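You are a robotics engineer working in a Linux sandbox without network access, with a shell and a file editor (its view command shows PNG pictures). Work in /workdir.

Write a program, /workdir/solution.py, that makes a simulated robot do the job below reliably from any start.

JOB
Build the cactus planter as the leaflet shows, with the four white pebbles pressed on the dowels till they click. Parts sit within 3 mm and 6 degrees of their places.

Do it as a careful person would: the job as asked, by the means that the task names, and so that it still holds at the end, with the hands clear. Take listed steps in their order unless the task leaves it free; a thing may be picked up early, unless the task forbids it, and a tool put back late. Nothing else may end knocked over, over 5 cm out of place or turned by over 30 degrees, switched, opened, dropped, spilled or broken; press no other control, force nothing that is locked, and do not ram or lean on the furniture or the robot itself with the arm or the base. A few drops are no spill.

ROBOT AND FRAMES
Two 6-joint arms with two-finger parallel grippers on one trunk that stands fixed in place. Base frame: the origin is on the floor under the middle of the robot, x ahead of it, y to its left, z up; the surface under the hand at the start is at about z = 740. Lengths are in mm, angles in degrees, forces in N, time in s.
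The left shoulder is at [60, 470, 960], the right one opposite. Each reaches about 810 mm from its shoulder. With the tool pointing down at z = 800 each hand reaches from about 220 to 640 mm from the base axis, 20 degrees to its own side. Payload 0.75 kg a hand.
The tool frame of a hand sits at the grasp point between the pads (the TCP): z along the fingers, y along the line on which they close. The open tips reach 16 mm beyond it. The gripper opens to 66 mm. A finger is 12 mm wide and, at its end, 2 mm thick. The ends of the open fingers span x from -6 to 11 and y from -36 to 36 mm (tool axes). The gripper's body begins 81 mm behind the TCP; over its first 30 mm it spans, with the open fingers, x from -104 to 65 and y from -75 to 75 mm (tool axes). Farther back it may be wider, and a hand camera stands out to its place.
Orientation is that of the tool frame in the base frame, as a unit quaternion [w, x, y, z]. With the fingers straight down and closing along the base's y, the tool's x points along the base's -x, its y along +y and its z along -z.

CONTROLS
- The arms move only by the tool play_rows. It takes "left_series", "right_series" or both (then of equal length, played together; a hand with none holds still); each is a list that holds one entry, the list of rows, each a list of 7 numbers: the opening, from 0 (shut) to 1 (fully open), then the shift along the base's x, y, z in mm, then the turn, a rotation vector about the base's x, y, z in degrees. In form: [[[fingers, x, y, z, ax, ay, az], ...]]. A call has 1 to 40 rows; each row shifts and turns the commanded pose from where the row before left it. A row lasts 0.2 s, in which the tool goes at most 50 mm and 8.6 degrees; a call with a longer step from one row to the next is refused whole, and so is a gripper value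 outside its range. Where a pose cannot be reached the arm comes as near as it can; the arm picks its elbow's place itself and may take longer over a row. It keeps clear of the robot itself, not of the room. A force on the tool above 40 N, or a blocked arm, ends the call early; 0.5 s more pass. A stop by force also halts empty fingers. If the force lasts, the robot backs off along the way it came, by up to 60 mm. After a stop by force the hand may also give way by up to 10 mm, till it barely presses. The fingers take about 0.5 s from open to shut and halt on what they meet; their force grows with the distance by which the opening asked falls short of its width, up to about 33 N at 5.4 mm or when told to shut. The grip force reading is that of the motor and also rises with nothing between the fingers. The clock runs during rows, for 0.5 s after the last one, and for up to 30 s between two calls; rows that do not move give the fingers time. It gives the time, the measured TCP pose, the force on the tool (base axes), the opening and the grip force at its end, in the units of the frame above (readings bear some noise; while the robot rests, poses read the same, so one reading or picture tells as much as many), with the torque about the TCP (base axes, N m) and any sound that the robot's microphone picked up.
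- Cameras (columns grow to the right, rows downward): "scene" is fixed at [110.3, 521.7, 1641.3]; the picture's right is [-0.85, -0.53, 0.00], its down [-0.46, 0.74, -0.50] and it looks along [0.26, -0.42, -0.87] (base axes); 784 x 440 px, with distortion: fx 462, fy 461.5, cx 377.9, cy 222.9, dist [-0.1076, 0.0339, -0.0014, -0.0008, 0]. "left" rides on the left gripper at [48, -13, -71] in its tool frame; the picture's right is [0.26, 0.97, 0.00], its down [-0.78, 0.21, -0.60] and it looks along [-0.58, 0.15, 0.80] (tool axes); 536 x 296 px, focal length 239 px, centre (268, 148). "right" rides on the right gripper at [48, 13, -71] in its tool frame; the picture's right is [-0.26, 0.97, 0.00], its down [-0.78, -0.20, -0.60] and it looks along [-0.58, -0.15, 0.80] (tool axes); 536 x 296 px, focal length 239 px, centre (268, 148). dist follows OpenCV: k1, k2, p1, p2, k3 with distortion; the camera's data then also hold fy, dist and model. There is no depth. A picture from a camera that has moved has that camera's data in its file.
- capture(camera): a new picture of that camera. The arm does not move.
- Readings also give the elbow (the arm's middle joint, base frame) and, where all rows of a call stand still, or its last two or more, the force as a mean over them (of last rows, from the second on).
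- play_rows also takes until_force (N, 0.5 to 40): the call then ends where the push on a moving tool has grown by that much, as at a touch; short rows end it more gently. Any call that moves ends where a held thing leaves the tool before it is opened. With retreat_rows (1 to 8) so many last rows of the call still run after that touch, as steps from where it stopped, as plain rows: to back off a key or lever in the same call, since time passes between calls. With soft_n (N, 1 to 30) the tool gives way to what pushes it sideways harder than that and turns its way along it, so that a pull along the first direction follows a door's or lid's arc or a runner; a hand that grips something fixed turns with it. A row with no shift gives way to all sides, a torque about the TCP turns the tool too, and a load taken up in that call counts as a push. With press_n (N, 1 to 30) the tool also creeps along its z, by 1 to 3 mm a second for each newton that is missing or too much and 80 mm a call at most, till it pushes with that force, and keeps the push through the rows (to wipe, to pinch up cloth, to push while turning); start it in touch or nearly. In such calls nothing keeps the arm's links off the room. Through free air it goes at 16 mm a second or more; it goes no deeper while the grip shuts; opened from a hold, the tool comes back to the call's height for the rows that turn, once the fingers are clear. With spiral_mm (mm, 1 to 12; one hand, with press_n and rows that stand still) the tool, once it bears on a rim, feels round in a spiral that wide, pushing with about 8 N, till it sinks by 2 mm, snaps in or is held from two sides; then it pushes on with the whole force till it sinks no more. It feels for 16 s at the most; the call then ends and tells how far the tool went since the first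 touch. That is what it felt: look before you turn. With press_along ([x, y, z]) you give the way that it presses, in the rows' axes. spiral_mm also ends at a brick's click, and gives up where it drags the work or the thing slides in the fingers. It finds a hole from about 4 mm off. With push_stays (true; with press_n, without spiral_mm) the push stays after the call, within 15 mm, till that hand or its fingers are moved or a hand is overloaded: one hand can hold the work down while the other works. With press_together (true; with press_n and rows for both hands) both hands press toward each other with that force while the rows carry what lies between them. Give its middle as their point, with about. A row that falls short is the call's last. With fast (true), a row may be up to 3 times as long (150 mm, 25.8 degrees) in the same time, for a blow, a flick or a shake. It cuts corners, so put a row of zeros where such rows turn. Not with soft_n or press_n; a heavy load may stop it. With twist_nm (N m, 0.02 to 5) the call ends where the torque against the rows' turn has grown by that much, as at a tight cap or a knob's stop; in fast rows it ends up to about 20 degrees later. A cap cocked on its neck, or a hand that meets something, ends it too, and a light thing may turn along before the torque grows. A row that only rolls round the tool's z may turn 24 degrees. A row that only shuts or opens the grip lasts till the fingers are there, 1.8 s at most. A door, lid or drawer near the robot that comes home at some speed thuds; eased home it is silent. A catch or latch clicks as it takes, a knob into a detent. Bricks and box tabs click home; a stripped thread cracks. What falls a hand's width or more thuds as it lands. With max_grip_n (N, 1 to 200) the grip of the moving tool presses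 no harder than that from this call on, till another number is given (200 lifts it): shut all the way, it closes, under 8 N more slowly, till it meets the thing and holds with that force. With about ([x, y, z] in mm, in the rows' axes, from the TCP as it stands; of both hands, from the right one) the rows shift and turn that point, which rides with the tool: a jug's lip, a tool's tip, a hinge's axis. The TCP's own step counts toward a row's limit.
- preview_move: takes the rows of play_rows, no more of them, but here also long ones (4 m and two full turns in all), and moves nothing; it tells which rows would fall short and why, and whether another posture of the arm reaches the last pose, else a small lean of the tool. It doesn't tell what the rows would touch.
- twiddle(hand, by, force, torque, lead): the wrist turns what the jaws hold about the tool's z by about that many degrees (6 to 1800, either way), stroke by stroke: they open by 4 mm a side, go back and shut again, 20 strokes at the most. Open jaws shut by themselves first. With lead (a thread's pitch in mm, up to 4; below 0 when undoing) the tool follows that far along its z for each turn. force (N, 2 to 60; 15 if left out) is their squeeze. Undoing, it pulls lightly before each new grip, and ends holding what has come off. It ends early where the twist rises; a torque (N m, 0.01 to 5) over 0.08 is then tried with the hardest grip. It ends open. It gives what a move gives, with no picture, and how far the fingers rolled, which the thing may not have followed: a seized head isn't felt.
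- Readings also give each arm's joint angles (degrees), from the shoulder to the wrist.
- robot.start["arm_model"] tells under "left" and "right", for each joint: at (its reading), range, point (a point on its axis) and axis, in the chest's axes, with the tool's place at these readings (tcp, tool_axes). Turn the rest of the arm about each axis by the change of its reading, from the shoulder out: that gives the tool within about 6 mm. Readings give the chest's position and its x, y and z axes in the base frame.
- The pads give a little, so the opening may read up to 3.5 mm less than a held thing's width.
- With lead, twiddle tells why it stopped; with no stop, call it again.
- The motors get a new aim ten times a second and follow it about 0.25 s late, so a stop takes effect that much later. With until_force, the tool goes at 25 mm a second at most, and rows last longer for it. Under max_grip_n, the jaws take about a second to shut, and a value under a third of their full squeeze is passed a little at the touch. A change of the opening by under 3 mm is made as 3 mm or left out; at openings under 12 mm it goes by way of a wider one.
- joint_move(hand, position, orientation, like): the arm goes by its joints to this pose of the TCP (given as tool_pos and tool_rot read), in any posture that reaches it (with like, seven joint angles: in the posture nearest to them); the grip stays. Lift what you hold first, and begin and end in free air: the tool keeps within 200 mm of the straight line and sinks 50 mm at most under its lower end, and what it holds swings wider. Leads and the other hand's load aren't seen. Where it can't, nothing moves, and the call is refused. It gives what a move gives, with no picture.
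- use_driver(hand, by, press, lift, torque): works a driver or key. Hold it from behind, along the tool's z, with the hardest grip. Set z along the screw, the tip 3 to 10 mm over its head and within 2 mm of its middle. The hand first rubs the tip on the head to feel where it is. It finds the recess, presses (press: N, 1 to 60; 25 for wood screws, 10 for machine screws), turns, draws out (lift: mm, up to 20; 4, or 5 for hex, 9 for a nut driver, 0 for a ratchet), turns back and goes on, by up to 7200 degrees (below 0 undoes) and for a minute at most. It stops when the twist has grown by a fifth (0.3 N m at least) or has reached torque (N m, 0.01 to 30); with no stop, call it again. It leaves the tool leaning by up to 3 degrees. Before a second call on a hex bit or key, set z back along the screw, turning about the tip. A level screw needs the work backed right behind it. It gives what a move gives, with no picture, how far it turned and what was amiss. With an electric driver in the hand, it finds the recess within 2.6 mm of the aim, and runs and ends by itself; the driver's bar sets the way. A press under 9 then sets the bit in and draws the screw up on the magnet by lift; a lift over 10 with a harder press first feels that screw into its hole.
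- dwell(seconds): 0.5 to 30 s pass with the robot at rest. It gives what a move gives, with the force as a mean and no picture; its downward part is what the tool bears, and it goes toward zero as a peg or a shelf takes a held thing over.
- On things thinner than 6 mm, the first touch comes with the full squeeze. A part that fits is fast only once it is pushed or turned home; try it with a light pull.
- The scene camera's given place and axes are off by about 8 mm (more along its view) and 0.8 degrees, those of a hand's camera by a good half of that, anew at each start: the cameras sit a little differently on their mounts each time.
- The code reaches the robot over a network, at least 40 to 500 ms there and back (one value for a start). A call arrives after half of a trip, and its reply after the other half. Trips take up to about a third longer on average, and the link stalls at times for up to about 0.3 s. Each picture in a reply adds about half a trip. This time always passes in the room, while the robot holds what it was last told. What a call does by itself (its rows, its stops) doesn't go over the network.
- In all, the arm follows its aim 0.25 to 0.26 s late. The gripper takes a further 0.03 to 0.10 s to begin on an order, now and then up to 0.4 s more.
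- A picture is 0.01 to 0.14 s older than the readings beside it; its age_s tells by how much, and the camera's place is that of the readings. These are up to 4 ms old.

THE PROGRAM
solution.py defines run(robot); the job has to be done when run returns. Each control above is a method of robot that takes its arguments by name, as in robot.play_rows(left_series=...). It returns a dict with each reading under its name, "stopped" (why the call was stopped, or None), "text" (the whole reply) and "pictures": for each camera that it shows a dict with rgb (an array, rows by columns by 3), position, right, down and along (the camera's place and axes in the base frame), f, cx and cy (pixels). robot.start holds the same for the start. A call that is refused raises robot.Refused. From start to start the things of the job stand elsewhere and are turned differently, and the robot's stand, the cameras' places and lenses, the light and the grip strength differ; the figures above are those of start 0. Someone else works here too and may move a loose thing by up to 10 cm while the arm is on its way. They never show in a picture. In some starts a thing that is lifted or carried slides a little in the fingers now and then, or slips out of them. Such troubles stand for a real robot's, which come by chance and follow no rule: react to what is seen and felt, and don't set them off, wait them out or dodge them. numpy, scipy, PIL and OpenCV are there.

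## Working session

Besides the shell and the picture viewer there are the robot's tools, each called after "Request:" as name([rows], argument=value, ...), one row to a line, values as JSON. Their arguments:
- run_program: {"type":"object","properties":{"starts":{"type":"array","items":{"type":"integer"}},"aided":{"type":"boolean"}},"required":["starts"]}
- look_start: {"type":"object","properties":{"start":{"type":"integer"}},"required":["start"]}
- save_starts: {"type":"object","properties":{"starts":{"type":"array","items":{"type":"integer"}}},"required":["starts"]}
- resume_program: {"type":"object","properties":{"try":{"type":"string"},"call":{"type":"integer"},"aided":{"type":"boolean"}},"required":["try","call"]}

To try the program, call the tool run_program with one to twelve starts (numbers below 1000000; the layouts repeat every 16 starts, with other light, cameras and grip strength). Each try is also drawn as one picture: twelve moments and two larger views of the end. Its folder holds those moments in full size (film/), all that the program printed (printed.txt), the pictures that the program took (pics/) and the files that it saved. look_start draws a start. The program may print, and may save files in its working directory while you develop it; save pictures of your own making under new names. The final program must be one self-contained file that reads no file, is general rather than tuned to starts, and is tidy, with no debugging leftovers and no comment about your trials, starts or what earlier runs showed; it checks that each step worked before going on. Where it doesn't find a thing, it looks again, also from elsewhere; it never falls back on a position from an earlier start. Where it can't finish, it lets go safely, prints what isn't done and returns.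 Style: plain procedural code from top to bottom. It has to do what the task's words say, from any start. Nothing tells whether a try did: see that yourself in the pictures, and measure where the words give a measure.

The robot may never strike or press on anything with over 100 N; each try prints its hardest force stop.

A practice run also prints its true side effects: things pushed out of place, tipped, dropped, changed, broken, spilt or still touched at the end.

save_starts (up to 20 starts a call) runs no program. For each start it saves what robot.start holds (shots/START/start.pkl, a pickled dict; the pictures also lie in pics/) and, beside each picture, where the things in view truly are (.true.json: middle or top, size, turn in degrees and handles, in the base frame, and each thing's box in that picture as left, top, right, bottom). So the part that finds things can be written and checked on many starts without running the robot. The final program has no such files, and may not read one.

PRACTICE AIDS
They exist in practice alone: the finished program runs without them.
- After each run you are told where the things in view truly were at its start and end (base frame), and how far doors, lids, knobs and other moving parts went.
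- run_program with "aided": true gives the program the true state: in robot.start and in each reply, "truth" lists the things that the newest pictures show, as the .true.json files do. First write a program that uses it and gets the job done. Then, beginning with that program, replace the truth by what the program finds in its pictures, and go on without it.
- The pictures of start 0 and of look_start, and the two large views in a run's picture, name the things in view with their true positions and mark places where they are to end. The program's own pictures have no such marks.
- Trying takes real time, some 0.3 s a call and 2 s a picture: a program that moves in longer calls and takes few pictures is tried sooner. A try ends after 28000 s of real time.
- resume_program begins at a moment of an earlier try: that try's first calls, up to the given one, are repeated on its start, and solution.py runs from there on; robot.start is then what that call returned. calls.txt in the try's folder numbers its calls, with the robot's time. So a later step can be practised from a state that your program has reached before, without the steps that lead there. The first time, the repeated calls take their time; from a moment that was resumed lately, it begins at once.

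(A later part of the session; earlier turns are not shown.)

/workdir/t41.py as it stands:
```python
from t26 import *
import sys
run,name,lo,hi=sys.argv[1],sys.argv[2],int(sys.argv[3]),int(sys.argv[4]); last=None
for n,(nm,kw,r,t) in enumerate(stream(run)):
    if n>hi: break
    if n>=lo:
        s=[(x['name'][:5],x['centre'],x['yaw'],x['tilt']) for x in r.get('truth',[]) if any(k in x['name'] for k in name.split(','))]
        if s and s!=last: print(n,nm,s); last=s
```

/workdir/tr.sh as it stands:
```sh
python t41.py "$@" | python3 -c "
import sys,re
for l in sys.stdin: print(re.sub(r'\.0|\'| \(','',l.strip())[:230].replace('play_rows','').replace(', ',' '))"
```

Request:
run_program(starts=[144,145,146,147,149,150,152,154,155,156,157,158], aided=true)

```text
start 144: the program ran to its end; ended at 1549 s after 862 calls; force stops 0; side effects: none; picture: runs/031_start144/film.png
truly, at the start (base frame, mm): planter base middle [510.0, 32.0, 774.0], turned 54.0 degrees; long slat middle [346.0, 194.0, 754.0], turned -1.0 degrees; long slat middle [393.0, 260.0, 754.0], turned 11.0 degrees; long slat middle [374.0, 362.0, 754.0], turned 11.0 degrees; long slat middle [364.0, 413.0, 754.0], turned 11.0 degrees; short slat middle [269.0, -35.0, 746.0], turned 116.0 degrees; short slat middle [529.0, 291.0, 751.0], turned 125.0 degrees; gravel bed middle [407.0, -225.0, 774.0], turned -90.0 degrees; round pebble cactus middle [481.0, -391.0, 765.0], turned -102.0 degrees; tall pebble cactus middle [304.0, -15.0, 752.0], turned 93.0 degrees; flat pebble cactus middle [255.0, -254.0, 771.0], turned -4.0 degrees; pebble finial middle [343.0, 95.0, 750.0], turned -80.0 degrees; pebble finial middle [541.0, -375.0, 750.0], turned -136.0 degrees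; pebble finial middle [318.0, -321.0, 758.0], turned -172.0 degrees; slat board middle [383.0, 311.0, 744.0], turned -79.0 degrees; cactus board middle [410.0, -225.0, 753.0], turned -90.0 degrees
truly, at the end (base frame, mm): planter base middle [430.0, 12.0, 774.0], turned 75.0 degrees; long slat middle [393.0, 22.0, 764.0], turned 75.0 degrees; long slat middle [393.0, 22.0, 790.0], turned 75.0 degrees; long slat middle [467.0, 2.0, 790.0], turned 75.0 degrees; short slat middle [409.0, -68.0, 777.0], turned -15.0 degrees; short slat middle [451.0, 93.0, 777.0], turned 165.0 degrees; gravel bed middle [429.0, 12.0, 784.0], turned -105.0 degrees; tall pebble cactus middle [429.0, 13.0, 829.0], turned 81.0 degrees; flat pebble cactus middle [417.0, -33.0, 825.0], turned -106.0 degrees; pebble finial middle [487.0, 83.0, 807.0], turned -33.0 degrees; pebble finial middle [372.0, -59.0, 807.0], turned 75.0 degrees; pebble finial middle [414.0, 102.0, 807.0], turned 148.0 degrees; pebble finial middle [446.0, -77.0, 807.0], turned 169.0 degrees; cactus board middle [410.0, -225.0, 753.0], turned -90.0 degrees; leaflet middle [754.0, 53.0, 873.0], turned -99.0 degrees; slat board middle [383.0, 311.0, 744.0], turned -79.0 degrees
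The planter is built.
cpu 123

start 145: the program ran to its end; ended at 1407 s after 865 calls; force stops 0; side effects: none; picture: runs/031_start145/film.png
truly, at the start (base frame, mm): planter base middle [514.0, -107.0, 774.0], turned -88.0 degrees; long slat middle [325.0, -147.0, 746.0], turned -82.0 degrees; long slat middle [460.0, 113.0, 754.0], turned 0.0 degrees; long slat middle [460.0, 217.0, 754.0], turned 0.0 degrees; long slat middle [505.0, 280.0, 754.0], turned -16.0 degrees; short slat middle [300.0, 169.0, 746.0], turned 101.0 degrees; short slat middle [524.0, 165.0, 754.0], turned 0.0 degrees; gravel bed middle [462.0, -431.0, 774.0], turned -97.0 degrees; round pebble cactus middle [604.0, -334.0, 765.0], turned -105.0 degrees; tall pebble cactus middle [420.0, -73.0, 775.0], turned 154.0 degrees; flat pebble cactus middle [632.0, -191.0, 771.0], turned 122.0 degrees; pebble finial middle [384.0, -390.0, 758.0], turned 157.0 degrees; pebble finial middle [307.0, -376.0, 750.0], turned -158.0 degrees; pebble finial middle [391.0, -445.0, 758.0], turned -99.0 degrees; pebble finial middle [617.0, -275.0, 750.0], turned 20.0 degrees; cactus board middle [460.0, -375.0, 753.0], turned -90.0 degrees
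truly, at the end (base frame, mm): planter base middle [425.0, -82.0, 774.0], turned -35.0 degrees; long slat middle [404.0, -113.0, 764.0], turned -35.0 degrees; long slat middle [404.0, -113.0, 790.0], turned 145.0 degrees; long slat middle [448.0, -50.0, 790.0], turned 145.0 degrees; short slat middle [493.0, -129.0, 777.0], turned 55.0 degrees; gravel bed middle [424.0, -81.0, 784.0], turned 145.0 degrees; round pebble cactus middle [387.0, -56.0, 819.0], turned 145.0 degrees; tall pebble cactus middle [425.0, -81.0, 829.0], turned -31.0 degrees; flat pebble cactus middle [462.0, -107.0, 825.0], turned 144.0 degrees; pebble finial middle [379.0, -3.0, 807.0], turned 71.0 degrees; pebble finial middle [471.0, -160.0, 807.0], turned -34.0 degrees; pebble finial middle [515.0, -99.0, 807.0], turned 24.0 degrees; slat board middle [460.0, 165.0, 744.0], turned -90.0 degrees; cactus board middle [460.0, -375.0, 753.0], turned -90.0 degrees; leaflet middle [775.0, -113.0, 873.0], turned -92.0 degrees
The planter is built.
cpu 104

start 146: the program ran to its end; ended at 1887 s after 1053 calls; force stops 0; side effects: none; picture: runs/031_start146/film.png
truly, at the start (base frame, mm): planter base middle [512.0, -11.0, 774.0], turned -86.0 degrees; long slat middle [393.0, 41.0, 751.0], turned -97.0 degrees; long slat middle [460.0, 213.0, 754.0], turned 0.0 degrees; long slat middle [460.0, 317.0, 754.0], turned 0.0 degrees; long slat middle [460.0, 369.0, 754.0], turned 0.0 degrees; short slat middle [318.0, 136.0, 746.0], turned 88.0 degrees; short slat middle [600.0, 248.0, 751.0], turned -64.0 degrees; gravel bed middle [431.0, -265.0, 774.0], turned -91.0 degrees; round pebble cactus middle [535.0, -399.0, 765.0], turned -89.0 degrees; tall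 pebble cactus middle [492.0, -170.0, 785.0], turned 30.0 degrees; flat pebble cactus middle [610.0, 1.0, 771.0], turned 143.0 degrees; pebble finial middle [578.0, -161.0, 750.0], turned 150.0 degrees; pebble finial middle [305.0, -35.0, 750.0], turned 91.0 degrees; pebble finial middle [404.0, -157.0, 758.0], turned 163.0 degrees; pebble finial middle [349.0, -178.0, 758.0], turned -171.0 degrees; slat board middle [460.0, 265.0, 744.0], turned -90.0 degrees
truly, at the end (base frame, mm): planter base middle [406.0, -17.0, 774.0], turned -44.0 degrees; long slat middle [433.0, 11.0, 790.0], turned 136.0 degrees; long slat middle [380.0, -45.0, 764.0], turned -44.0 degrees; long slat middle [380.0, -45.0, 790.0], turned -44.0 degrees; short slat middle [467.0, -74.0, 777.0], turned 46.0 degrees; short slat middle [347.0, 41.0, 777.0], turned -133.0 degrees; gravel bed middle [407.0, -17.0, 784.0], turned -44.0 degrees; round pebble cactus middle [375.0, 16.0, 819.0], turned -39.0 degrees; tall pebble cactus middle [408.0, -16.0, 829.0], turned -48.0 degrees; flat pebble cactus middle [440.0, -48.0, 825.0], turned 136.0 degrees; pebble finial middle [493.0, -47.0, 807.0], turned 129.0 degrees; pebble finial middle [373.0, 68.0, 807.0], turned -15.0 degrees; pebble finial middle [320.0, 14.0, 807.0], turned -5.0 degrees; pebble finial middle [439.0, -101.0, 807.0], turned -46.0 degrees; cactus board middle [434.0, -265.0, 753.0], turned -91.0 degrees; slat board middle [460.0, 265.0, 744.0], turned -90.0 degrees
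The planter is built.
cpu 141

start 147: the program ran to its end; ended at 1595 s after 954 calls; force stops 0; side effects: none; picture: runs/031_start147/film.png
truly, at the start (base frame, mm): planter base middle [553.0, 133.0, 774.0], turned 166.0 degrees; long slat middle [460.0, 261.0, 754.0], turned 0.0 degrees; long slat middle [460.0, 313.0, 754.0], turned 0.0 degrees; long slat middle [460.0, 417.0, 754.0], turned 0.0 degrees; long slat middle [460.0, 469.0, 754.0], turned 0.0 degrees; short slat middle [396.0, 365.0, 754.0], turned 0.0 degrees; short slat middle [308.0, 280.0, 746.0], turned 88.0 degrees; gravel bed middle [479.0, -144.0, 774.0], turned -85.0 degrees; round pebble cactus middle [372.0, -231.0, 765.0], turned -140.0 degrees; tall pebble cactus middle [588.0, -312.0, 775.0], turned -55.0 degrees; flat pebble cactus middle [581.0, -10.0, 771.0], turned -79.0 degrees; pebble finial middle [374.0, 126.0, 750.0], turned -24.0 degrees; pebble finial middle [499.0, 25.0, 750.0], turned 33.0 degrees; pebble finial middle [347.0, 193.0, 750.0], turned -152.0 degrees; pebble finial middle [319.0, -8.0, 750.0], turned -165.0 degrees; cactus board middle [482.0, -144.0, 753.0], turned -85.0 degrees
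truly, at the end (base frame, mm): planter base middle [434.0, 92.0, 774.0], turned -144.0 degrees; long slat middle [457.0, 61.0, 790.0], turned -143.0 degrees; long slat middle [457.0, 61.0, 764.0], turned -143.0 degrees; long slat middle [411.0, 123.0, 764.0], turned -144.0 degrees; long slat middle [411.0, 122.0, 790.0], turned 36.0 degrees; short slat middle [367.0, 41.0, 777.0], turned -54.0 degrees; short slat middle [501.0, 141.0, 777.0], turned -54.0 degrees; gravel bed middle [434.0, 90.0, 784.0], turned -144.0 degrees; round pebble cactus middle [471.0, 118.0, 819.0], turned -150.0 degrees; tall pebble cactus middle [434.0, 90.0, 829.0], turned 30.0 degrees; pebble finial middle [345.0, 73.0, 807.0], turned 170.0 degrees; pebble finial middle [478.0, 171.0, 807.0], turned 154.0 degrees; pebble finial middle [523.0, 110.0, 807.0], turned -43.0 degrees; pebble finial middle [389.0, 11.0, 807.0], turned 54.0 degrees; cactus board middle [482.0, -144.0, 753.0], turned -85.0 degrees; slat board middle [460.0, 365.0, 744.0], turned -90.0 degrees
The planter is built.
cpu 132

start 149: the program ran to its end; ended at 2290 s after 1236 calls; force stops 0; side effects: none; picture: runs/031_start149/film.png
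truly, at the start (base frame, mm): planter base middle [577.0, -27.0, 774.0], turned -94.0 degrees; long slat middle [406.0, 79.0, 752.0], turned 124.0 degrees; long slat middle [463.0, 212.0, 754.0], turned 4.0 degrees; long slat middle [455.0, 316.0, 754.0], turned 4.0 degrees; long slat middle [451.0, 368.0, 754.0], turned 4.0 degrees; short slat middle [468.0, 471.0, 746.0], turned 135.0 degrees; short slat middle [548.0, 129.0, 753.0], turned -143.0 degrees; gravel bed middle [457.0, -275.0, 774.0], turned -90.0 degrees; round pebble cactus middle [384.0, -193.0, 766.0], turned 27.0 degrees; tall pebble cactus middle [352.0, -71.0, 775.0], turned -173.0 degrees; flat pebble cactus middle [586.0, -357.0, 771.0], turned 163.0 degrees; pebble finial middle [363.0, -482.0, 750.0], turned 179.0 degrees; pebble finial middle [623.0, -430.0, 750.0], turned 19.0 degrees; pebble finial middle [438.0, -460.0, 750.0], turned 111.0 degrees; pebble finial middle [430.0, -48.0, 750.0], turned 117.0 degrees; slat board middle [459.0, 264.0, 744.0], turned -86.0 degrees
truly, at the end (base frame, mm): planter base middle [420.0, -10.0, 774.0], turned -45.0 degrees; long slat middle [393.0, -36.0, 764.0], turned 135.0 degrees; long slat middle [448.0, 17.0, 764.0], turned -45.0 degrees; long slat middle [393.0, -36.0, 790.0], turned -45.0 degrees; long slat middle [448.0, 17.0, 790.0], turned -45.0 degrees; short slat middle [362.0, 50.0, 777.0], turned -135.0 degrees; short slat middle [479.0, -69.0, 777.0], turned -135.0 degrees; gravel bed middle [421.0, -11.0, 784.0], turned -45.0 degrees; round pebble cactus middle [389.0, 22.0, 819.0], turned 139.0 degrees; tall pebble cactus middle [422.0, -11.0, 829.0], turned -46.0 degrees; flat pebble cactus middle [454.0, -44.0, 825.0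], turned -48.0 degrees; pebble finial middle [452.0, -96.0, 807.0], turned 137.0 degrees; pebble finial middle [335.0, 23.0, 807.0], turned 178.0 degrees; pebble finial middle [505.0, -42.0, 807.0], turned 83.0 degrees; pebble finial middle [388.0, 76.0, 807.0], turned 31.0 degrees; cactus board middle [460.0, -275.0, 753.0], turned -90.0 degrees
The planter is built.
cpu 167

start 150: the program ran to its end; ended at 3064 s after 1266 calls; force stops 0; side effects: none; picture: runs/031_start150/film.png
truly, at the start (base frame, mm): planter base middle [572.0, 7.0, 774.0], turned 30.0 degrees; long slat middle [379.0, 67.0, 751.0], turned -58.0 degrees; long slat middle [448.0, 210.0, 754.0], turned 1.0 degrees; long slat middle [446.0, 314.0, 754.0], turned 1.0 degrees; long slat middle [446.0, 366.0, 754.0], turned 1.0 degrees; short slat middle [319.0, 306.0, 753.0], turned 75.0 degrees; short slat middle [667.0, 195.0, 746.0], turned -52.0 degrees; gravel bed middle [457.0, -275.0, 774.0], turned -90.0 degrees; round pebble cactus middle [591.0, -204.0, 765.0], turned -164.0 degrees; tall pebble cactus middle [293.0, -242.0, 775.0], turned -49.0 degrees; flat pebble cactus middle [574.0, -118.0, 771.0], turned -156.0 degrees; pebble finial middle [344.0, -232.0, 751.0], turned 129.0 degrees; pebble finial middle [426.0, -64.0, 750.0], turned -166.0 degrees; pebble finial middle [320.0, -160.0, 750.0], turned 18.0 degrees; pebble finial middle [308.0, -84.0, 750.0], turned -102.0 degrees; slat board middle [447.0, 262.0, 744.0], turned -89.0 degrees
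truly, at the end (base frame, mm): planter base middle [408.0, 30.0, 774.0], turned 12.0 degrees; long slat middle [417.0, -7.0, 790.0], turned -168.0 degrees; long slat middle [401.0, 67.0, 790.0], turned -168.0 degrees; long slat middle [416.0, -8.0, 764.0], turned -168.0 degrees; long slat middle [400.0, 67.0, 764.0], turned -168.0 degrees; short slat middle [328.0, 12.0, 777.0], turned -78.0 degrees; short slat middle [489.0, 46.0, 777.0], turned -78.0 degrees; gravel bed middle [457.0, -275.0, 774.0], turned -90.0 degrees; round pebble cactus middle [591.0, -204.0, 765.0], turned -164.0 degrees; tall pebble cactus middle [293.0, -242.0, 775.0], turned -49.0 degrees; flat pebble cactus middle [574.0, -118.0, 771.0], turned -156.0 degrees; pebble finial middle [360.0, 17.0, 769.0], turned 149.0 degrees; pebble finial middle [335.0, -24.0, 807.0], turned -134.0 degrees; pebble finial middle [498.0, 10.0, 807.0], turned 94.0 degrees; pebble finial middle [482.0, 85.0, 807.0], turned -127.0 degrees; cactus board middle [460.0, -275.0, 753.0], turned -90.0 degrees
Looking again, since the left arm stopped: the held thing left the tool.
Looking again, since the pebble is not where it was.
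Looking again, since a pebble did not stay in its seat.
Looking again, since the pebble is out of reach.
Looking again, since the pebble is out of reach.
Looking again, since the pebble is out of reach.
Looking again, since the pebble is out of reach.
Looking again, since the pebble is out of reach.
Looking again, since the pebble is out of reach.
Not done: a pebble is not in its place.
Not done: a bed is not in its place.
Not done: a round cactus is not in its place.
Not done: a tall cactus is not in its place.
Not done: a flat cactus is not in its place.
cpu 402

start 152: the program ran to its end; ended at 1694 s after 1000 calls; force stops 0; side effects: none; picture: runs/031_start152/film.png
truly, at the start (base frame, mm): planter base middle [560.0, -17.0, 774.0], turned -73.0 degrees; long slat middle [482.0, 157.0, 754.0], turned 8.0 degrees; long slat middle [475.0, 209.0, 754.0], turned 8.0 degrees; long slat middle [460.0, 312.0, 754.0], turned 8.0 degrees; long slat middle [453.0, 363.0, 754.0], turned 8.0 degrees; short slat middle [374.0, 55.0, 746.0], turned -26.0 degrees; short slat middle [484.0, 510.0, 746.0], turned -151.0 degrees; gravel bed middle [457.0, -275.0, 774.0], turned -90.0 degrees; round pebble cactus middle [563.0, -343.0, 773.0], turned -7.0 degrees; tall pebble cactus middle [337.0, -361.0, 775.0], turned -113.0 degrees; flat pebble cactus middle [592.0, -277.0, 771.0], turned -126.0 degrees; pebble finial middle [364.0, -23.0, 750.0], turned -42.0 degrees; pebble finial middle [621.0, -175.0, 750.0], turned 74.0 degrees; pebble finial middle [377.0, -506.0, 750.0], turned -91.0 degrees; pebble finial middle [446.0, -465.0, 750.0], turned -45.0 degrees; cactus board middle [460.0, -275.0, 753.0], turned -90.0 degrees
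truly, at the end (base frame, mm): planter base middle [418.0, -1.0, 774.0], turned -35.0 degrees; long slat middle [397.0, -33.0, 790.0], turned -35.0 degrees; long slat middle [396.0, -33.0, 764.0], turned 145.0 degrees; long slat middle [441.0, 30.0, 790.0], turned -35.0 degrees; long slat middle [441.0, 30.0, 764.0], turned -35.0 degrees; short slat middle [486.0, -49.0, 777.0], turned -125.0 degrees; short slat middle [350.0, 47.0, 777.0], turned 55.0 degrees; gravel bed middle [419.0, -2.0, 784.0], turned -35.0 degrees; round pebble cactus middle [382.0, 25.0, 819.0], turned -32.0 degrees; tall pebble cactus middle [418.0, -1.0, 829.0], turned 144.0 degrees; flat pebble cactus middle [455.0, -29.0, 825.0], turned 143.0 degrees; pebble finial middle [508.0, -19.0, 807.0], turned 112.0 degrees; pebble finial middle [464.0, -81.0, 807.0], turned 88.0 degrees; pebble finial middle [373.0, 77.0, 807.0], turned 99.0 degrees; cactus board middle [460.0, -275.0, 753.0], turned -90.0 degrees; slat board middle [468.0, 260.0, 744.0], turned -82.0 degrees
Looking again, since the long slat is not where it was.
The planter is built.
cpu 187

start 154: the program ran to its end; ended at 2792 s after 1300 calls; force stops 0; side effects: none; picture: runs/031_start154/film.png
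truly, at the start (base frame, mm): planter base middle [522.0, -24.0, 774.0], turned -91.0 degrees; long slat middle [469.0, 135.0, 754.0], turned 0.0 degrees; long slat middle [463.0, 223.0, 754.0], turned 173.0 degrees; long slat middle [471.0, 291.0, 754.0], turned 0.0 degrees; long slat middle [439.0, 357.0, 754.0], turned -167.0 degrees; short slat middle [394.0, 67.0, 746.0], turned 167.0 degrees; short slat middle [638.0, 109.0, 746.0], turned 83.0 degrees; gravel bed middle [483.0, -282.0, 774.0], turned -95.0 degrees; round pebble cactus middle [566.0, -435.0, 765.0], turned 179.0 degrees; tall pebble cactus middle [330.0, -342.0, 775.0], turned 16.0 degrees; flat pebble cactus middle [300.0, -258.0, 771.0], turned 36.0 degrees; pebble finial middle [628.0, -70.0, 750.0], turned 140.0 degrees; pebble finial middle [342.0, -72.0, 750.0], turned -11.0 degrees; pebble finial middle [534.0, -147.0, 751.0], turned 9.0 degrees; pebble finial middle [435.0, -11.0, 750.0], turned 178.0 degrees; slat board middle [470.0, 239.0, 744.0], turned -90.0 degrees
truly, at the end (base frame, mm): planter base middle [505.0, 118.0, 781.0], turned 14.0 degrees; long slat middle [497.0, 155.0, 773.0], turned 14.0 degrees; long slat middle [515.0, 82.0, 770.0], turned -166.0 degrees; long slat middle [487.0, 267.0, 754.0], turned 42.0 degrees; long slat middle [426.0, 340.0, 754.0], turned -169.0 degrees; short slat middle [363.0, -12.0, 746.0], turned 165.0 degrees; short slat middle [638.0, 109.0, 746.0], turned 83.0 degrees; gravel bed middle [483.0, -282.0, 774.0], turned -95.0 degrees; round pebble cactus middle [566.0, -435.0, 765.0], turned 179.0 degrees; tall pebble cactus middle [330.0, -342.0, 775.0], turned 16.0 degrees; flat pebble cactus middle [300.0, -258.0, 771.0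], turned 36.0 degrees; pebble finial middle [628.0, -70.0, 750.0], turned 140.0 degrees; pebble finial middle [534.0, -147.0, 751.0], turned 9.0 degrees; pebble finial middle [366.0, -121.0, 750.0], turned 80.0 degrees; slat board middle [461.0, 231.0, 744.0], turned -90.0 degrees; cactus board middle [486.0, -282.0, 753.0], turned -95.0 degrees
Looking again, since the planter is not where it was.
Looking again, since the base is not to be seen.
Looking again, since the planter is not where it was.
Looking again, since the planter is not where it was.
Looking again, since the planter is not where it was.
Looking again, since the short slat is out of reach.
Looking again, since the short slat is out of reach.
Looking again, since the short slat is out of reach.
Looking again, since the short slat is out of reach.
Looking again, since the short slat is out of reach.
Looking again, since the short slat is out of reach.
Looking again, since the short slat is out of reach.
Looking again, since the short slat is out of reach.
Looking again, since the short slat is out of reach.
Looking again, since the short slat is out of reach.
Not done: a short slat is not in its place.
Not done: a short slat is not in its place.
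Not done: a long slat is not in its place.
Not done: a long slat is not in its place.
Not done: a pebble is not in its place.
Not done: a pebble is not in its place.
Not done: a pebble is not in its place.
Not done: a pebble is not in its place.
Not done: a bed is not in its place.
Not done: a round cactus is not in its place.
Not done: a tall cactus is not in its place.
Not done: a flat cactus is not in its place.
cpu 519

start 155: the program ran to its end; ended at 1835 s after 1118 calls; force stops 0; side effects: none; picture: runs/031_start155/film.png
truly, at the start (base frame, mm): planter base middle [562.0, -104.0, 774.0], turned 0.0 degrees; long slat middle [447.0, 68.0, 754.0], turned -2.0 degrees; long slat middle [448.0, 120.0, 754.0], turned -2.0 degrees; long slat middle [452.0, 224.0, 754.0], turned -2.0 degrees; long slat middle [454.0, 276.0, 754.0], turned -2.0 degrees; short slat middle [654.0, 82.0, 746.0], turned 114.0 degrees; short slat middle [425.0, -163.0, 746.0], turned -98.0 degrees; gravel bed middle [462.0, -317.0, 774.0], turned -94.0 degrees; round pebble cactus middle [382.0, -539.0, 765.0], turned 4.0 degrees; tall pebble cactus middle [418.0, -12.0, 775.0], turned 97.0 degrees; flat pebble cactus middle [292.0, -346.0, 771.0], turned 175.0 degrees; pebble finial middle [606.0, -295.0, 750.0], turned 60.0 degrees; pebble finial middle [351.0, -30.0, 750.0], turned -143.0 degrees; pebble finial middle [296.0, -402.0, 750.0], turned -176.0 degrees; pebble finial middle [626.0, -518.0, 750.0], turned -69.0 degrees; slat board middle [450.0, 172.0, 744.0], turned -92.0 degrees
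truly, at the end (base frame, mm): planter base middle [422.0, -77.0, 774.0], turned -43.0 degrees; long slat middle [448.0, -50.0, 764.0], turned -43.0 degrees; long slat middle [396.0, -106.0, 764.0], turned -43.0 degrees; long slat middle [448.0, -50.0, 790.0], turned 137.0 degrees; long slat middle [396.0, -106.0, 790.0], turned 137.0 degrees; short slat middle [361.0, -21.0, 777.0], turned 47.0 degrees; short slat middle [483.0, -133.0, 777.0], turned 46.0 degrees; gravel bed middle [421.0, -76.0, 784.0], turned -43.0 degrees; round pebble cactus middle [388.0, -45.0, 819.0], turned 137.0 degrees; tall pebble cactus middle [420.0, -75.0, 829.0], turned 135.0 degrees; flat pebble cactus middle [455.0, -107.0, 825.0], turned -43.0 degrees; pebble finial middle [387.0, 7.0, 807.0], turned 46.0 degrees; pebble finial middle [335.0, -49.0, 807.0], turned 155.0 degrees; pebble finial middle [456.0, -162.0, 807.0], turned 33.0 degrees; pebble finial middle [508.0, -106.0, 807.0], turned 105.0 degrees; slat board middle [450.0, 172.0, 744.0], turned -92.0 degrees
The planter is built.
cpu 150

start 156: the program ran to its end; ended at 2139 s after 1147 calls; force stops 0; side effects: none; picture: runs/031_start156/film.png
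truly, at the start (base frame, mm): planter base middle [531.0, -154.0, 774.0], turned -178.0 degrees; long slat middle [558.0, -29.0, 746.0], turned 174.0 degrees; long slat middle [447.0, 116.0, 754.0], turned 9.0 degrees; long slat middle [431.0, 219.0, 754.0], turned 9.0 degrees; long slat middle [423.0, 271.0, 754.0], turned 9.0 degrees; short slat middle [316.0, 31.0, 751.0], turned -112.0 degrees; short slat middle [582.0, 95.0, 752.0], turned -72.0 degrees; gravel bed middle [452.0, -421.0, 774.0], turned -90.0 degrees; round pebble cactus middle [588.0, -412.0, 765.0], turned -165.0 degrees; tall pebble cactus middle [337.0, -524.0, 775.0], turned -8.0 degrees; flat pebble cactus middle [545.0, -317.0, 781.0], turned -112.0 degrees; pebble finial middle [397.0, -179.0, 750.0], turned -114.0 degrees; pebble finial middle [395.0, -74.0, 750.0], turned -158.0 degrees; pebble finial middle [337.0, -274.0, 750.0], turned -100.0 degrees; pebble finial middle [523.0, -262.0, 750.0], turned -108.0 degrees; slat board middle [439.0, 168.0, 744.0], turned -81.0 degrees
truly, at the end (base frame, mm): planter base middle [417.0, -90.0, 774.0], turned 142.0 degrees; long slat middle [393.0, -120.0, 790.0], turned 142.0 degrees; long slat middle [441.0, -60.0, 790.0], turned -38.0 degrees; long slat middle [394.0, -121.0, 764.0], turned 142.0 degrees; short slat middle [483.0, -141.0, 777.0], turned -129.0 degrees; short slat middle [352.0, -39.0, 777.0], turned -128.0 degrees; gravel bed middle [417.0, -91.0, 784.0], turned 142.0 degrees; round pebble cactus middle [380.0, -63.0, 819.0], turned 142.0 degrees; tall pebble cactus middle [416.0, -90.0, 829.0], turned 142.0 degrees; flat pebble cactus middle [452.0, -118.0, 825.0], turned 140.0 degrees; pebble finial middle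 [460.0, -171.0, 807.0], turned -175.0 degrees; pebble finial middle [506.0, -112.0, 807.0], turned 45.0 degrees; pebble finial middle [328.0, -69.0, 807.0], turned -10.0 degrees; pebble finial middle [375.0, -9.0, 807.0], turned 50.0 degrees; slat board middle [439.0, 168.0, 744.0], turned -81.0 degrees; cactus board middle [455.0, -421.0, 753.0], turned -90.0 degrees
The planter is built.
cpu 139

start 157: the program ran to its end; ended at 1659 s after 971 calls; force stops 0; side effects: none; picture: runs/031_start157/film.png
truly, at the start (base frame, mm): planter base middle [501.0, 12.0, 774.0], turned 96.0 degrees; long slat middle [364.0, 226.0, 754.0], turned 180.0 degrees; long slat middle [412.0, 268.0, 754.0], turned 2.0 degrees; long slat middle [408.0, 372.0, 754.0], turned 2.0 degrees; long slat middle [357.0, 457.0, 753.0], turned -13.0 degrees; short slat middle [312.0, 141.0, 746.0], turned 2.0 degrees; short slat middle [579.0, 239.0, 746.0], turned -109.0 degrees; gravel bed middle [405.0, -270.0, 774.0], turned 81.0 degrees; round pebble cactus middle [571.0, -140.0, 765.0], turned 129.0 degrees; tall pebble cactus middle [347.0, -387.0, 775.0], turned 51.0 degrees; flat pebble cactus middle [279.0, -314.0, 771.0], turned -136.0 degrees; pebble finial middle [364.0, 80.0, 750.0], turned -23.0 degrees; pebble finial middle [268.0, -436.0, 750.0], turned -75.0 degrees; pebble finial middle [264.0, -211.0, 750.0], turned -94.0 degrees; pebble finial middle [608.0, -74.0, 750.0], turned 5.0 degrees; slat board middle [410.0, 320.0, 744.0], turned -88.0 degrees
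truly, at the end (base frame, mm): planter base middle [407.0, 24.0, 774.0], turned 71.0 degrees; long slat middle [372.0, 36.0, 790.0], turned 71.0 degrees; long slat middle [444.0, 12.0, 790.0], turned 71.0 degrees; long slat middle [372.0, 37.0, 764.0], turned 71.0 degrees; long slat middle [444.0, 11.0, 764.0], turned 71.0 degrees; short slat middle [381.0, -54.0, 777.0], turned -20.0 degrees; short slat middle [436.0, 103.0, 777.0], turned 161.0 degrees; gravel bed middle [409.0, 25.0, 784.0], turned 72.0 degrees; round pebble cactus middle [423.0, 69.0, 819.0], turned -110.0 degrees; tall pebble cactus middle [410.0, 25.0, 829.0], turned -107.0 degrees; flat pebble cactus middle [395.0, -19.0, 825.0], turned -110.0 degrees; pebble finial middle [470.0, 90.0, 807.0], turned -23.0 degrees; pebble finial middle [399.0, 115.0, 807.0], turned -103.0 degrees; pebble finial middle [344.0, -41.0, 807.0], turned -68.0 degrees; pebble finial middle [416.0, -67.0, 807.0], turned 104.0 degrees; cactus board middle [410.0, -225.0, 753.0], turned -90.0 degrees
Looking again, since the pebble is not where it was.
The planter is built.
cpu 160

start 158: the program ran to its end; ended at 1490 s after 930 calls; force stops 0; side effects: none; picture: runs/031_start158/film.png
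truly, at the start (base frame, mm): planter base middle [415.0, -73.0, 774.0], turned 171.0 degrees; long slat middle [410.0, 111.0, 754.0], turned 0.0 degrees; long slat middle [410.0, 163.0, 754.0], turned 0.0 degrees; long slat middle [410.0, 267.0, 754.0], turned 0.0 degrees; long slat middle [359.0, 317.0, 754.0], turned 179.0 degrees; short slat middle [343.0, 29.0, 746.0], turned -175.0 degrees; short slat middle [371.0, 397.0, 746.0], turned 177.0 degrees; gravel bed middle [410.0, -329.0, 774.0], turned -95.0 degrees; round pebble cactus middle [335.0, -198.0, 765.0], turned 142.0 degrees; tall pebble cactus middle [566.0, -46.0, 775.0], turned 132.0 degrees; flat pebble cactus middle [521.0, -457.0, 771.0], turned -180.0 degrees; pebble finial middle [423.0, -522.0, 750.0], turned 93.0 degrees; pebble finial middle [326.0, -387.0, 758.0], turned 84.0 degrees; pebble finial middle [270.0, -142.0, 750.0], turned -15.0 degrees; pebble finial middle [332.0, -253.0, 758.0], turned -21.0 degrees; slat board middle [410.0, 215.0, 744.0], turned -90.0 degrees
truly, at the end (base frame, mm): planter base middle [420.0, -37.0, 774.0], turned 144.0 degrees; long slat middle [442.0, -6.0, 764.0], turned 144.0 degrees; long slat middle [398.0, -68.0, 764.0], turned 143.0 degrees; long slat middle [443.0, -7.0, 790.0], turned 144.0 degrees; long slat middle [398.0, -68.0, 790.0], turned -36.0 degrees; short slat middle [487.0, -86.0, 777.0], turned 54.0 degrees; short slat middle [353.0, 13.0, 777.0], turned -126.0 degrees; gravel bed middle [420.0, -38.0, 784.0], turned 143.0 degrees; round pebble cactus middle [384.0, -10.0, 819.0], turned -38.0 degrees; tall pebble cactus middle [420.0, -38.0, 829.0], turned 143.0 degrees; flat pebble cactus middle [457.0, -65.0, 825.0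], turned 142.0 degrees; pebble finial middle [376.0, 43.0, 807.0], turned -114.0 degrees; pebble finial middle [510.0, -55.0, 807.0], turned -129.0 degrees; pebble finial middle [464.0, -117.0, 807.0], turned 24.0 degrees; pebble finial middle [331.0, -18.0, 807.0], turned -26.0 degrees; slat board middle [410.0, 215.0, 744.0], turned -90.0 degrees
The planter is built.
cpu 113
```

```bash
cd /workdir; grep -n "TROUBLE\|move part\|rake\|FAILED\|SEATED\|dragged\|^site\|^take\|no way" runs/031_start154/dev.txt | sed -e 's/  */ /g' -e 's/\[ /[/g' | cut -c1-150 | head -50
```

```text
55:site [425. -30.] -60.91 21.19 stay 52.75 ['short slat', 'pebble']
58:move part short slat
59:take short slat left cost 1.6
75:site [425. -30.] -60.91 19.18 stay 52.73 ['pebble']
78:move part pebble
79:take pebble right cost 0.86
95:site [410. -15.] -50.92 17.19 stay 52.72 []
96:take base left cost 0.39
105:dragged [-0.02 0. 0.27 1.69 3.22 -0.04]
107:take long slat left cost 0.73
139: > SEATED 190 long slat true-mine [0. -0.8 0.4] z 764.0 tilt 0 /0 dyaw 0 
142:take long slat left cost 0.5
179: > FAILED 224 long slat true-mine [-3.9 -2.2 2.3] z 796.0 tilt 11 /11 dyaw 0 
185:TROUBLE 231 the planter is not where it was
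202:TROUBLE 314 the base is not to be seen
280:take long slat left cost 0.36
292:TROUBLE 392 the planter is not where it was
376:take long slat left cost 0.75
413: > FAILED 506 long slat true-mine [1.9 -0.6 -6.1] z 799.0 tilt 6 /6 dyaw -0 
442: > FAILED 533 long slat true-mine [-2.4 3.2 -5.9] z 773.0 tilt 2 /2 dyaw 0 
446:TROUBLE 539 the planter is not where it was
504:move part short slat
505:take short slat left cost 34.6
521:take short slat left cost 0.73
532:TROUBLE 659 the planter is not where it was
594:move part short slat
595:rake short slat inf left [593.05 114.37 824.88] [652.05 114.37 824.88] [0.83 0. -0.56]
596:TROUBLE 737 the short slat is out of reach
650:move part short slat
651:rake short slat inf left [592.88 114.42 825.39] [651.88 114.42 825.39] [0.83 0. -0.56]
652:TROUBLE 799 the short slat is out of reach
706:move part short slat
707:rake short slat inf left [592.83 114.44 825.68] [651.83 114.44 825.68] [0.83 0. -0.56]
708:TROUBLE 861 the short slat is out of reach
762:move part short slat
763:rake short slat inf left [592.84 114.36 825.84] [651.84 114.36 825.84] [0.83 0. -0.56]
764:TROUBLE 923 the short slat is out of reach
818:move part short slat
819:rake short slat inf left [592.81 114.32 826.01] [651.81 114.32 826.01] [0.83 0. -0.56]
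820:TROUBLE 985 the short slat is out of reach
874:move part short slat
875:rake short slat inf left [592.7 114.5 826.07] [651.7 114.5 826.07] [0.83 0. -0.56]
876:TROUBLE 1047 the short slat is out of reach
930:move part short slat
931:rake short slat inf left [592.76 114.43 826.1 ] [651.76 114.43 826.1 ] [0.83 0. -0.56]
932:TROUBLE 1109 the short slat is out of reach
986:move part short slat
987:rake short slat inf left [592.77 114.31 826.16] [651.77 114.31 826.16] [0.83 0. -0.56]
988:TROUBLE 1171 the short slat is out of reach
1042:move part short slat
```

```bash
cd /workdir; grep -n "TROUBLE\|move part\|rake\|FAILED\|SEATED\|dragged\|^site\|^take\|no way\|PRESSED" runs/031_start150/dev.txt | sed -e 's/  */ /g' -e 's/\[ /[/g' | cut -c1-150 | sed -n '18,60p'
```

```text
257:take short slat left cost 2.69
291: > SEATED 355 short slat true-mine [0.4 -0.3 0.4] z 777.0 tilt 0 /0 dyaw 0 
294:take short slat left cost 1.34
326: > SEATED 390 short slat true-mine [-0.6 0.8 0.4] z 777.0 tilt 0 /0 dyaw 0 
329:take long slat left cost 1.59
370: > SEATED 432 long slat true-mine [-0.3 0.3 0.5] z 790.0 tilt 0 /0 dyaw -0 
373:take long slat left cost 0.33
409: > FAILED 467 long slat true-mine [0.6 -0.1 2.3] z 808.0 tilt 4 /5 dyaw -0 
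436: > SEATED 495 long slat true-mine [-0.4 0.2 0.5] z 790.0 tilt 0 /0 dyaw -0 
441:take pebble left cost 1.77
474: > SEATED 540 pebble true-mine [-1. 2.2 3.3] z 812.0 tilt 22 /0 dyaw 6 
491: > PRESSED 561 pebble true-mine [0.4 -0. 0.2] z 807.0 tilt 0 /0 dyaw 9 
523:TROUBLE 567 the pebble is not where it was
582:take pebble right cost 1.25
612: > SEATED 668 pebble true-mine [-0.6 -0.6 1.4] z 809.0 tilt 0 /0 dyaw -4 
627: > PRESSED 684 pebble true-mine [-0.6 0.2 -0.1] z 807.0 tilt 0 /0 dyaw -2 
631:take pebble right cost 3.0
660: > SEATED 724 pebble true-mine [-33.6 -34.8 -37.9] z 769.0 tilt 90 /0 dyaw -72 
664:TROUBLE 730 a pebble did not stay in its seat
710:move part pebble
711:rake pebble inf left [321.98 16.71 805.4 ] [380.98 16.71 805.4 ] [0.83 0. -0.56]
712:TROUBLE 801 the pebble is out of reach
758:move part pebble
759:rake pebble inf left [322.12 16.76 805.4 ] [381.12 16.76 805.4 ] [0.83 0. -0.56]
760:TROUBLE 869 the pebble is out of reach
806:move part pebble
807:rake pebble inf left [322.05 16.79 805.38] [381.05 16.79 805.38] [0.83 0. -0.56]
808:TROUBLE 937 the pebble is out of reach
854:take pebble right cost 0.25
881: > SEATED 1037 pebble true-mine [-0.5 0.1 2.1] z 809.0 tilt 0 /0 dyaw -0 
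897: > PRESSED 1053 pebble true-mine [-0.5 0.1 0.1] z 807.0 tilt 0 /0 dyaw -1 
901:move part pebble
902:rake pebble inf left [321.64 16.85 805.43] [380.64 16.85 805.43] [0.83 0. -0.56]
903:TROUBLE 1060 the pebble is out of reach
938:move part pebble
939:rake pebble inf left [322.52 17.21 805.34] [381.52 17.21 805.34] [0.83 0. -0.56]
940:TROUBLE 1131 the pebble is out of reach
961:move part pebble
962:rake pebble inf left [322.15 16.84 805.23] [381.15 16.84 805.23] [0.83 0. -0.56]
963:TROUBLE 1199 the pebble is out of reach
```

View /workdir/runs/031_start154/film.png

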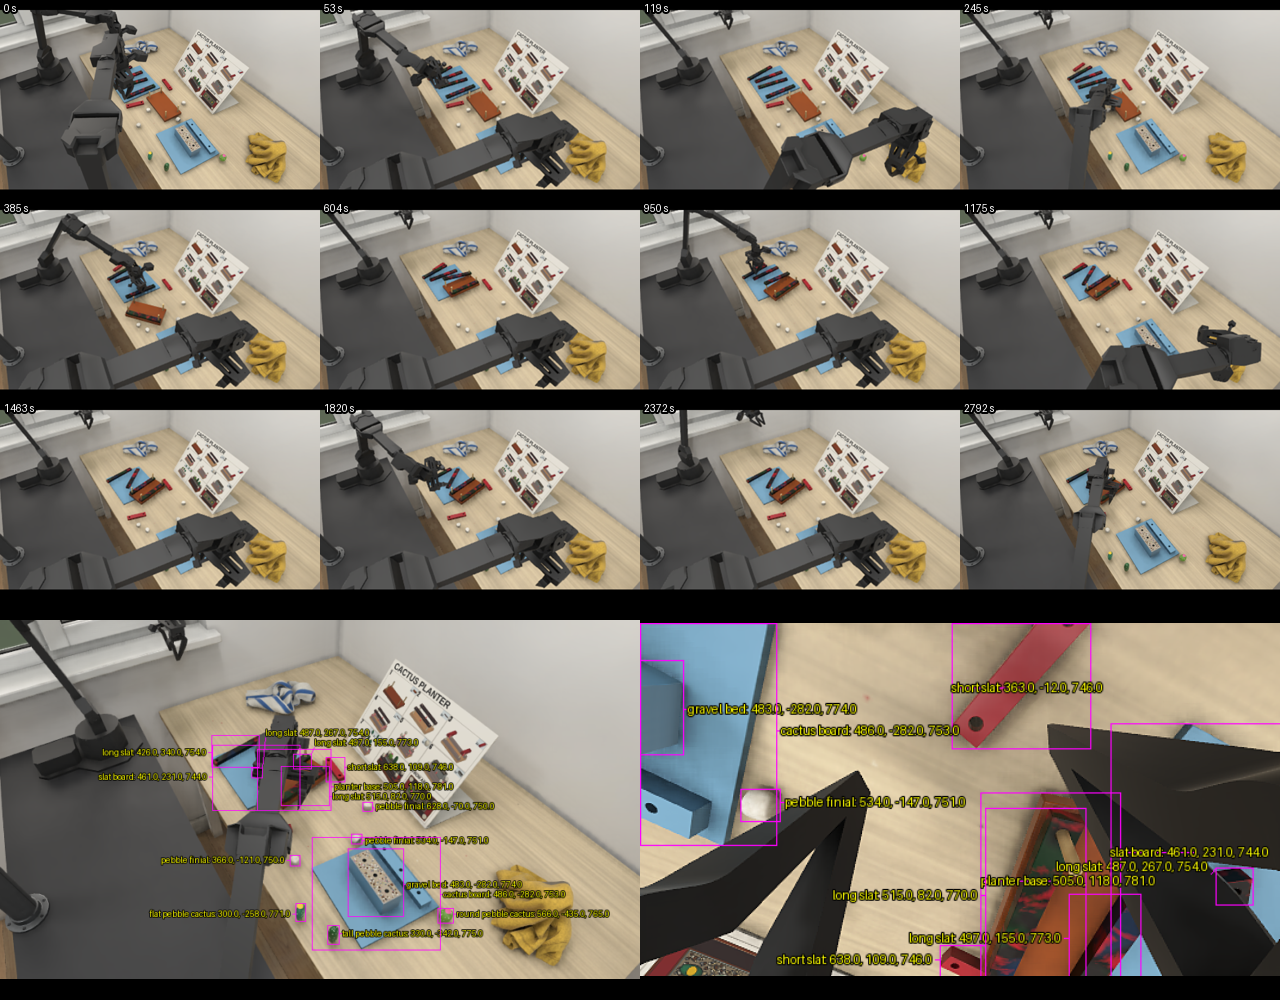

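```bash
cd /workdir; sed -n '142,186p' runs/031_start154/dev.txt | sed -e 's/  */ /g' -e 's/\[ /[/g' | cut -c1-130 | grep -v "^ align"; sh tr.sh 031_start154 'base' 205 232; echo; sed -n '631,664p' runs/031_start150/dev.txt | sed -e 's/  */ /g' -e 's/\[ /[/g' | cut -c1-130 | grep -v "^ align"
```

```text
take long slat left cost 0.5
 fit 193 long slat [495.68 1. ] [0.01 0.01 0.05 -0.13 0.01 0.01] [1. 1.]
 fit 195 long slat [947.69 1. ] [0.01 -0.01 -0.05 0.05 -0.01 -0.02] [1. 1.]
 grip 21.0 of 22 tilt 14.0 joints [41.77 42.36 83.95 -10. 41.97 50.95]
 fit 199 long slat [345.71 0.95] [0.19 -0.09 -0.2 -0.23 0.4 -0.37] [0.95 0.91]
 > gripped 199 long slat true-mine [-0.4 -1.3 0.8] z 755.0 tilt 0 /0 dyaw 1 
 hold long slat 345.71 0.94
 SLID long slat 1 0.88 0.94 [-0.09 -1.1 0.26] [1.3 0.38 0.91]
 hold long slat 345.71 0.94
 fit 205 base [891.04 0.97] [-0.01 -0. 0.04 -0.33 0.12 0.04] [0.93 0.93]
 hold long slat 347.65 1.0
 > aligned 212 long slat true-mine [1.7 -1.2 1.4] z 817.0 tilt 2 /0 dyaw 1 
 lower [-0.46 -0.21 -0.02] [0.54 -0.01 -7.43] lag 0.45
 lower [-0.3 -0.17 0.01] [0.17 0.07 -5.58] lag 0.68
 lower [-0.41 -0.11 0.15] [-0.26 0.22 -3.31] lag 0.27
 lower [-0.4 -0.12 0.18] [-0.21 0.13 0.39] lag 0
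 SLID long slat 1 0.73 0.96 [0.05 2.43 -0.08] [0. 0.1 0.05]
 hold long slat 347.65 0.96
 depth 43 [3.85 -4.22] stuck False joints [50. 51. 55. 4. 60. -0.]
 lower [-2.55 -1.69 -0.16] [-0.75 -0.06 -38.88] lag 1.6
 lower [-2.24 -1.6 -0.13] [-1.53 0.98 -37.59] lag 8.66
 lower [-2.26 -1.6 -0.02] [-1.92 0.98 -35.69] lag 14.81
 wiggle 35.69 [-1.92 0.98 -35.69]
 lower [-2.34 -1.41 0.38] [-3.29 1.34 -32.1 ] lag 9.42
 lower [-2.06 -1.7 0.18] [-3.4 1.65 -31.41] lag 17.4
 wiggle 31.41 [-3.4 1.65 -31.41]
 lower [-1.79 -1.71 0.12] [-4.13 2.38 -29.54] lag 14.58
 SLID long slat 1 0.26 1.0 [0.07 8.1 0.19] [-1.11 0.24 -1.49]
 hold long slat 320.37 1.0
 depth -1 [46.1 16.61] stuck True joints [49. 53. 54. 4. 58. -1.]
 > FAILED 224 long slat true-mine [-3.9 -2.2 2.3] z 796.0 tilt 11 /11 dyaw 0 
 SLID long slat 1 0.5 0.68 [0.01 1.94 0.17] [-0.6 0.03 0.72]
 hold long slat 342.2 0.68
 SLID long slat 1 0.75 0.87 [-0.09 2.27 -0.23] [0.61 0.14 0.62]
 hold long slat 151.53 0.87
 fit 231 base [949.4 0.03] [0. -0. -0. 0. 0. 0.] [0.04 0.04]
TROUBLE 231 the planter is not where it was
 hold long slat 148.71 0.69
205 capture [(plant [416 -18 774] -51 0)]
214  [(plant [416 -19 774] -51 0)]
215  [(plant [417 -19 774] -51 0)]
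221  [(plant [418 -20 774] -51 0)]
225  [(plant [415 -16 782] -51 5)]
226  [(plant [414 -10 802] -51 8)]
228  [(plant [313 17 805] -51 10)]
230  [(plant [491 1 785] -51 8)]
231 capture [(plant [493 0 786] -51 8)]
232  [(plant [490 3 804] -51 8)]

take pebble right cost 3.0
 fit 694 pebble [146.53 0.83] [-0. 0. 0.17 -0.41 0.08 0.01] [0.83 0.83]
 fit 696 pebble [162.66 0.88] [-0. 0. 0.04 -0.05 0.21 0.02] [0.88 0.88]
 grip 22.7 of 24.25 tilt 0.0 joints [39.69 26.85 116.97 2.71 35.43 -146.87]
 fit 700 pebble [120.92 0.54] [0.01 0. 0.12 -0.34 0.18 -0.04] [0.53 0.54]
 > gripped 700 pebble true-mine [-1.4 0.7 1.4] z 751.0 tilt 9 /0 dyaw 5 
 SLID pebble 1 0.54 0.72 [-0. -0.68 -0.96] [-1.77 0.29 3.29]
 SLID pebble 44 0.72 1.0 [0.17 17.87 -0.91] [0.2 0.52 -3.31]
 hold pebble 120.92 1.0
 hold pebble 115.24 0.99
 fit 707 base [253.09 0.95] [-0. -0. -0.12 0.55 0.35 0.08] [0.69 0.68]
 hold pebble 115.22 0.95
 > aligned 712 pebble true-mine [-0. -2.5 1.5] z 823.0 tilt 10 /0 dyaw 2 
 lower [0.79 -0.25 0.15] [1.07 2.27 -8.8 ] lag 0
 lower [0.52 -0.05 0.03] [-0.39 0.71 -5.57] lag 0
 lower [0.2 -0.06 0.18] [-0.48 -0.68 -5.71] lag 3.0
 lower [0.11 0.01 0.17] [-1. -1.5 -4.4] lag 4.03
 wiggle 4.4 [-1. -1.5 -4.4]
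 lower [0.7 -0.16 0.29] [-1.16 0.21 -1.28] lag 0
 lower [0.7 -0.16 0.29] [-1.16 0.1 -1.27] lag 2.5
 lower [0.8 -0.28 -0.01] [-1.13 0.13 -1.18] lag 4.86
 hold pebble 115.22 0.96
 depth 2.0 [0.57 0.57] stuck True joints [62. 55. 49. -8. 89. 143.]
 fit 724 base [0. 0.] [-0. -0. -0.34 -0.8 -0.66 0. ] [0.56 0.56]
 > SEATED 724 pebble true-mine [-33.6 -34.8 -37.9] z 769.0 tilt 90 /0 dyaw -72 
 there pebble 153.73 0.04
 fit 730 base [461.81 0.61] [0. 0.01 0.19 -0.36 -0.48 -0.08] [0.55 0.55]
 there? close pebble 431.08 0.14
TROUBLE 730 a pebble did not stay in its seat
```

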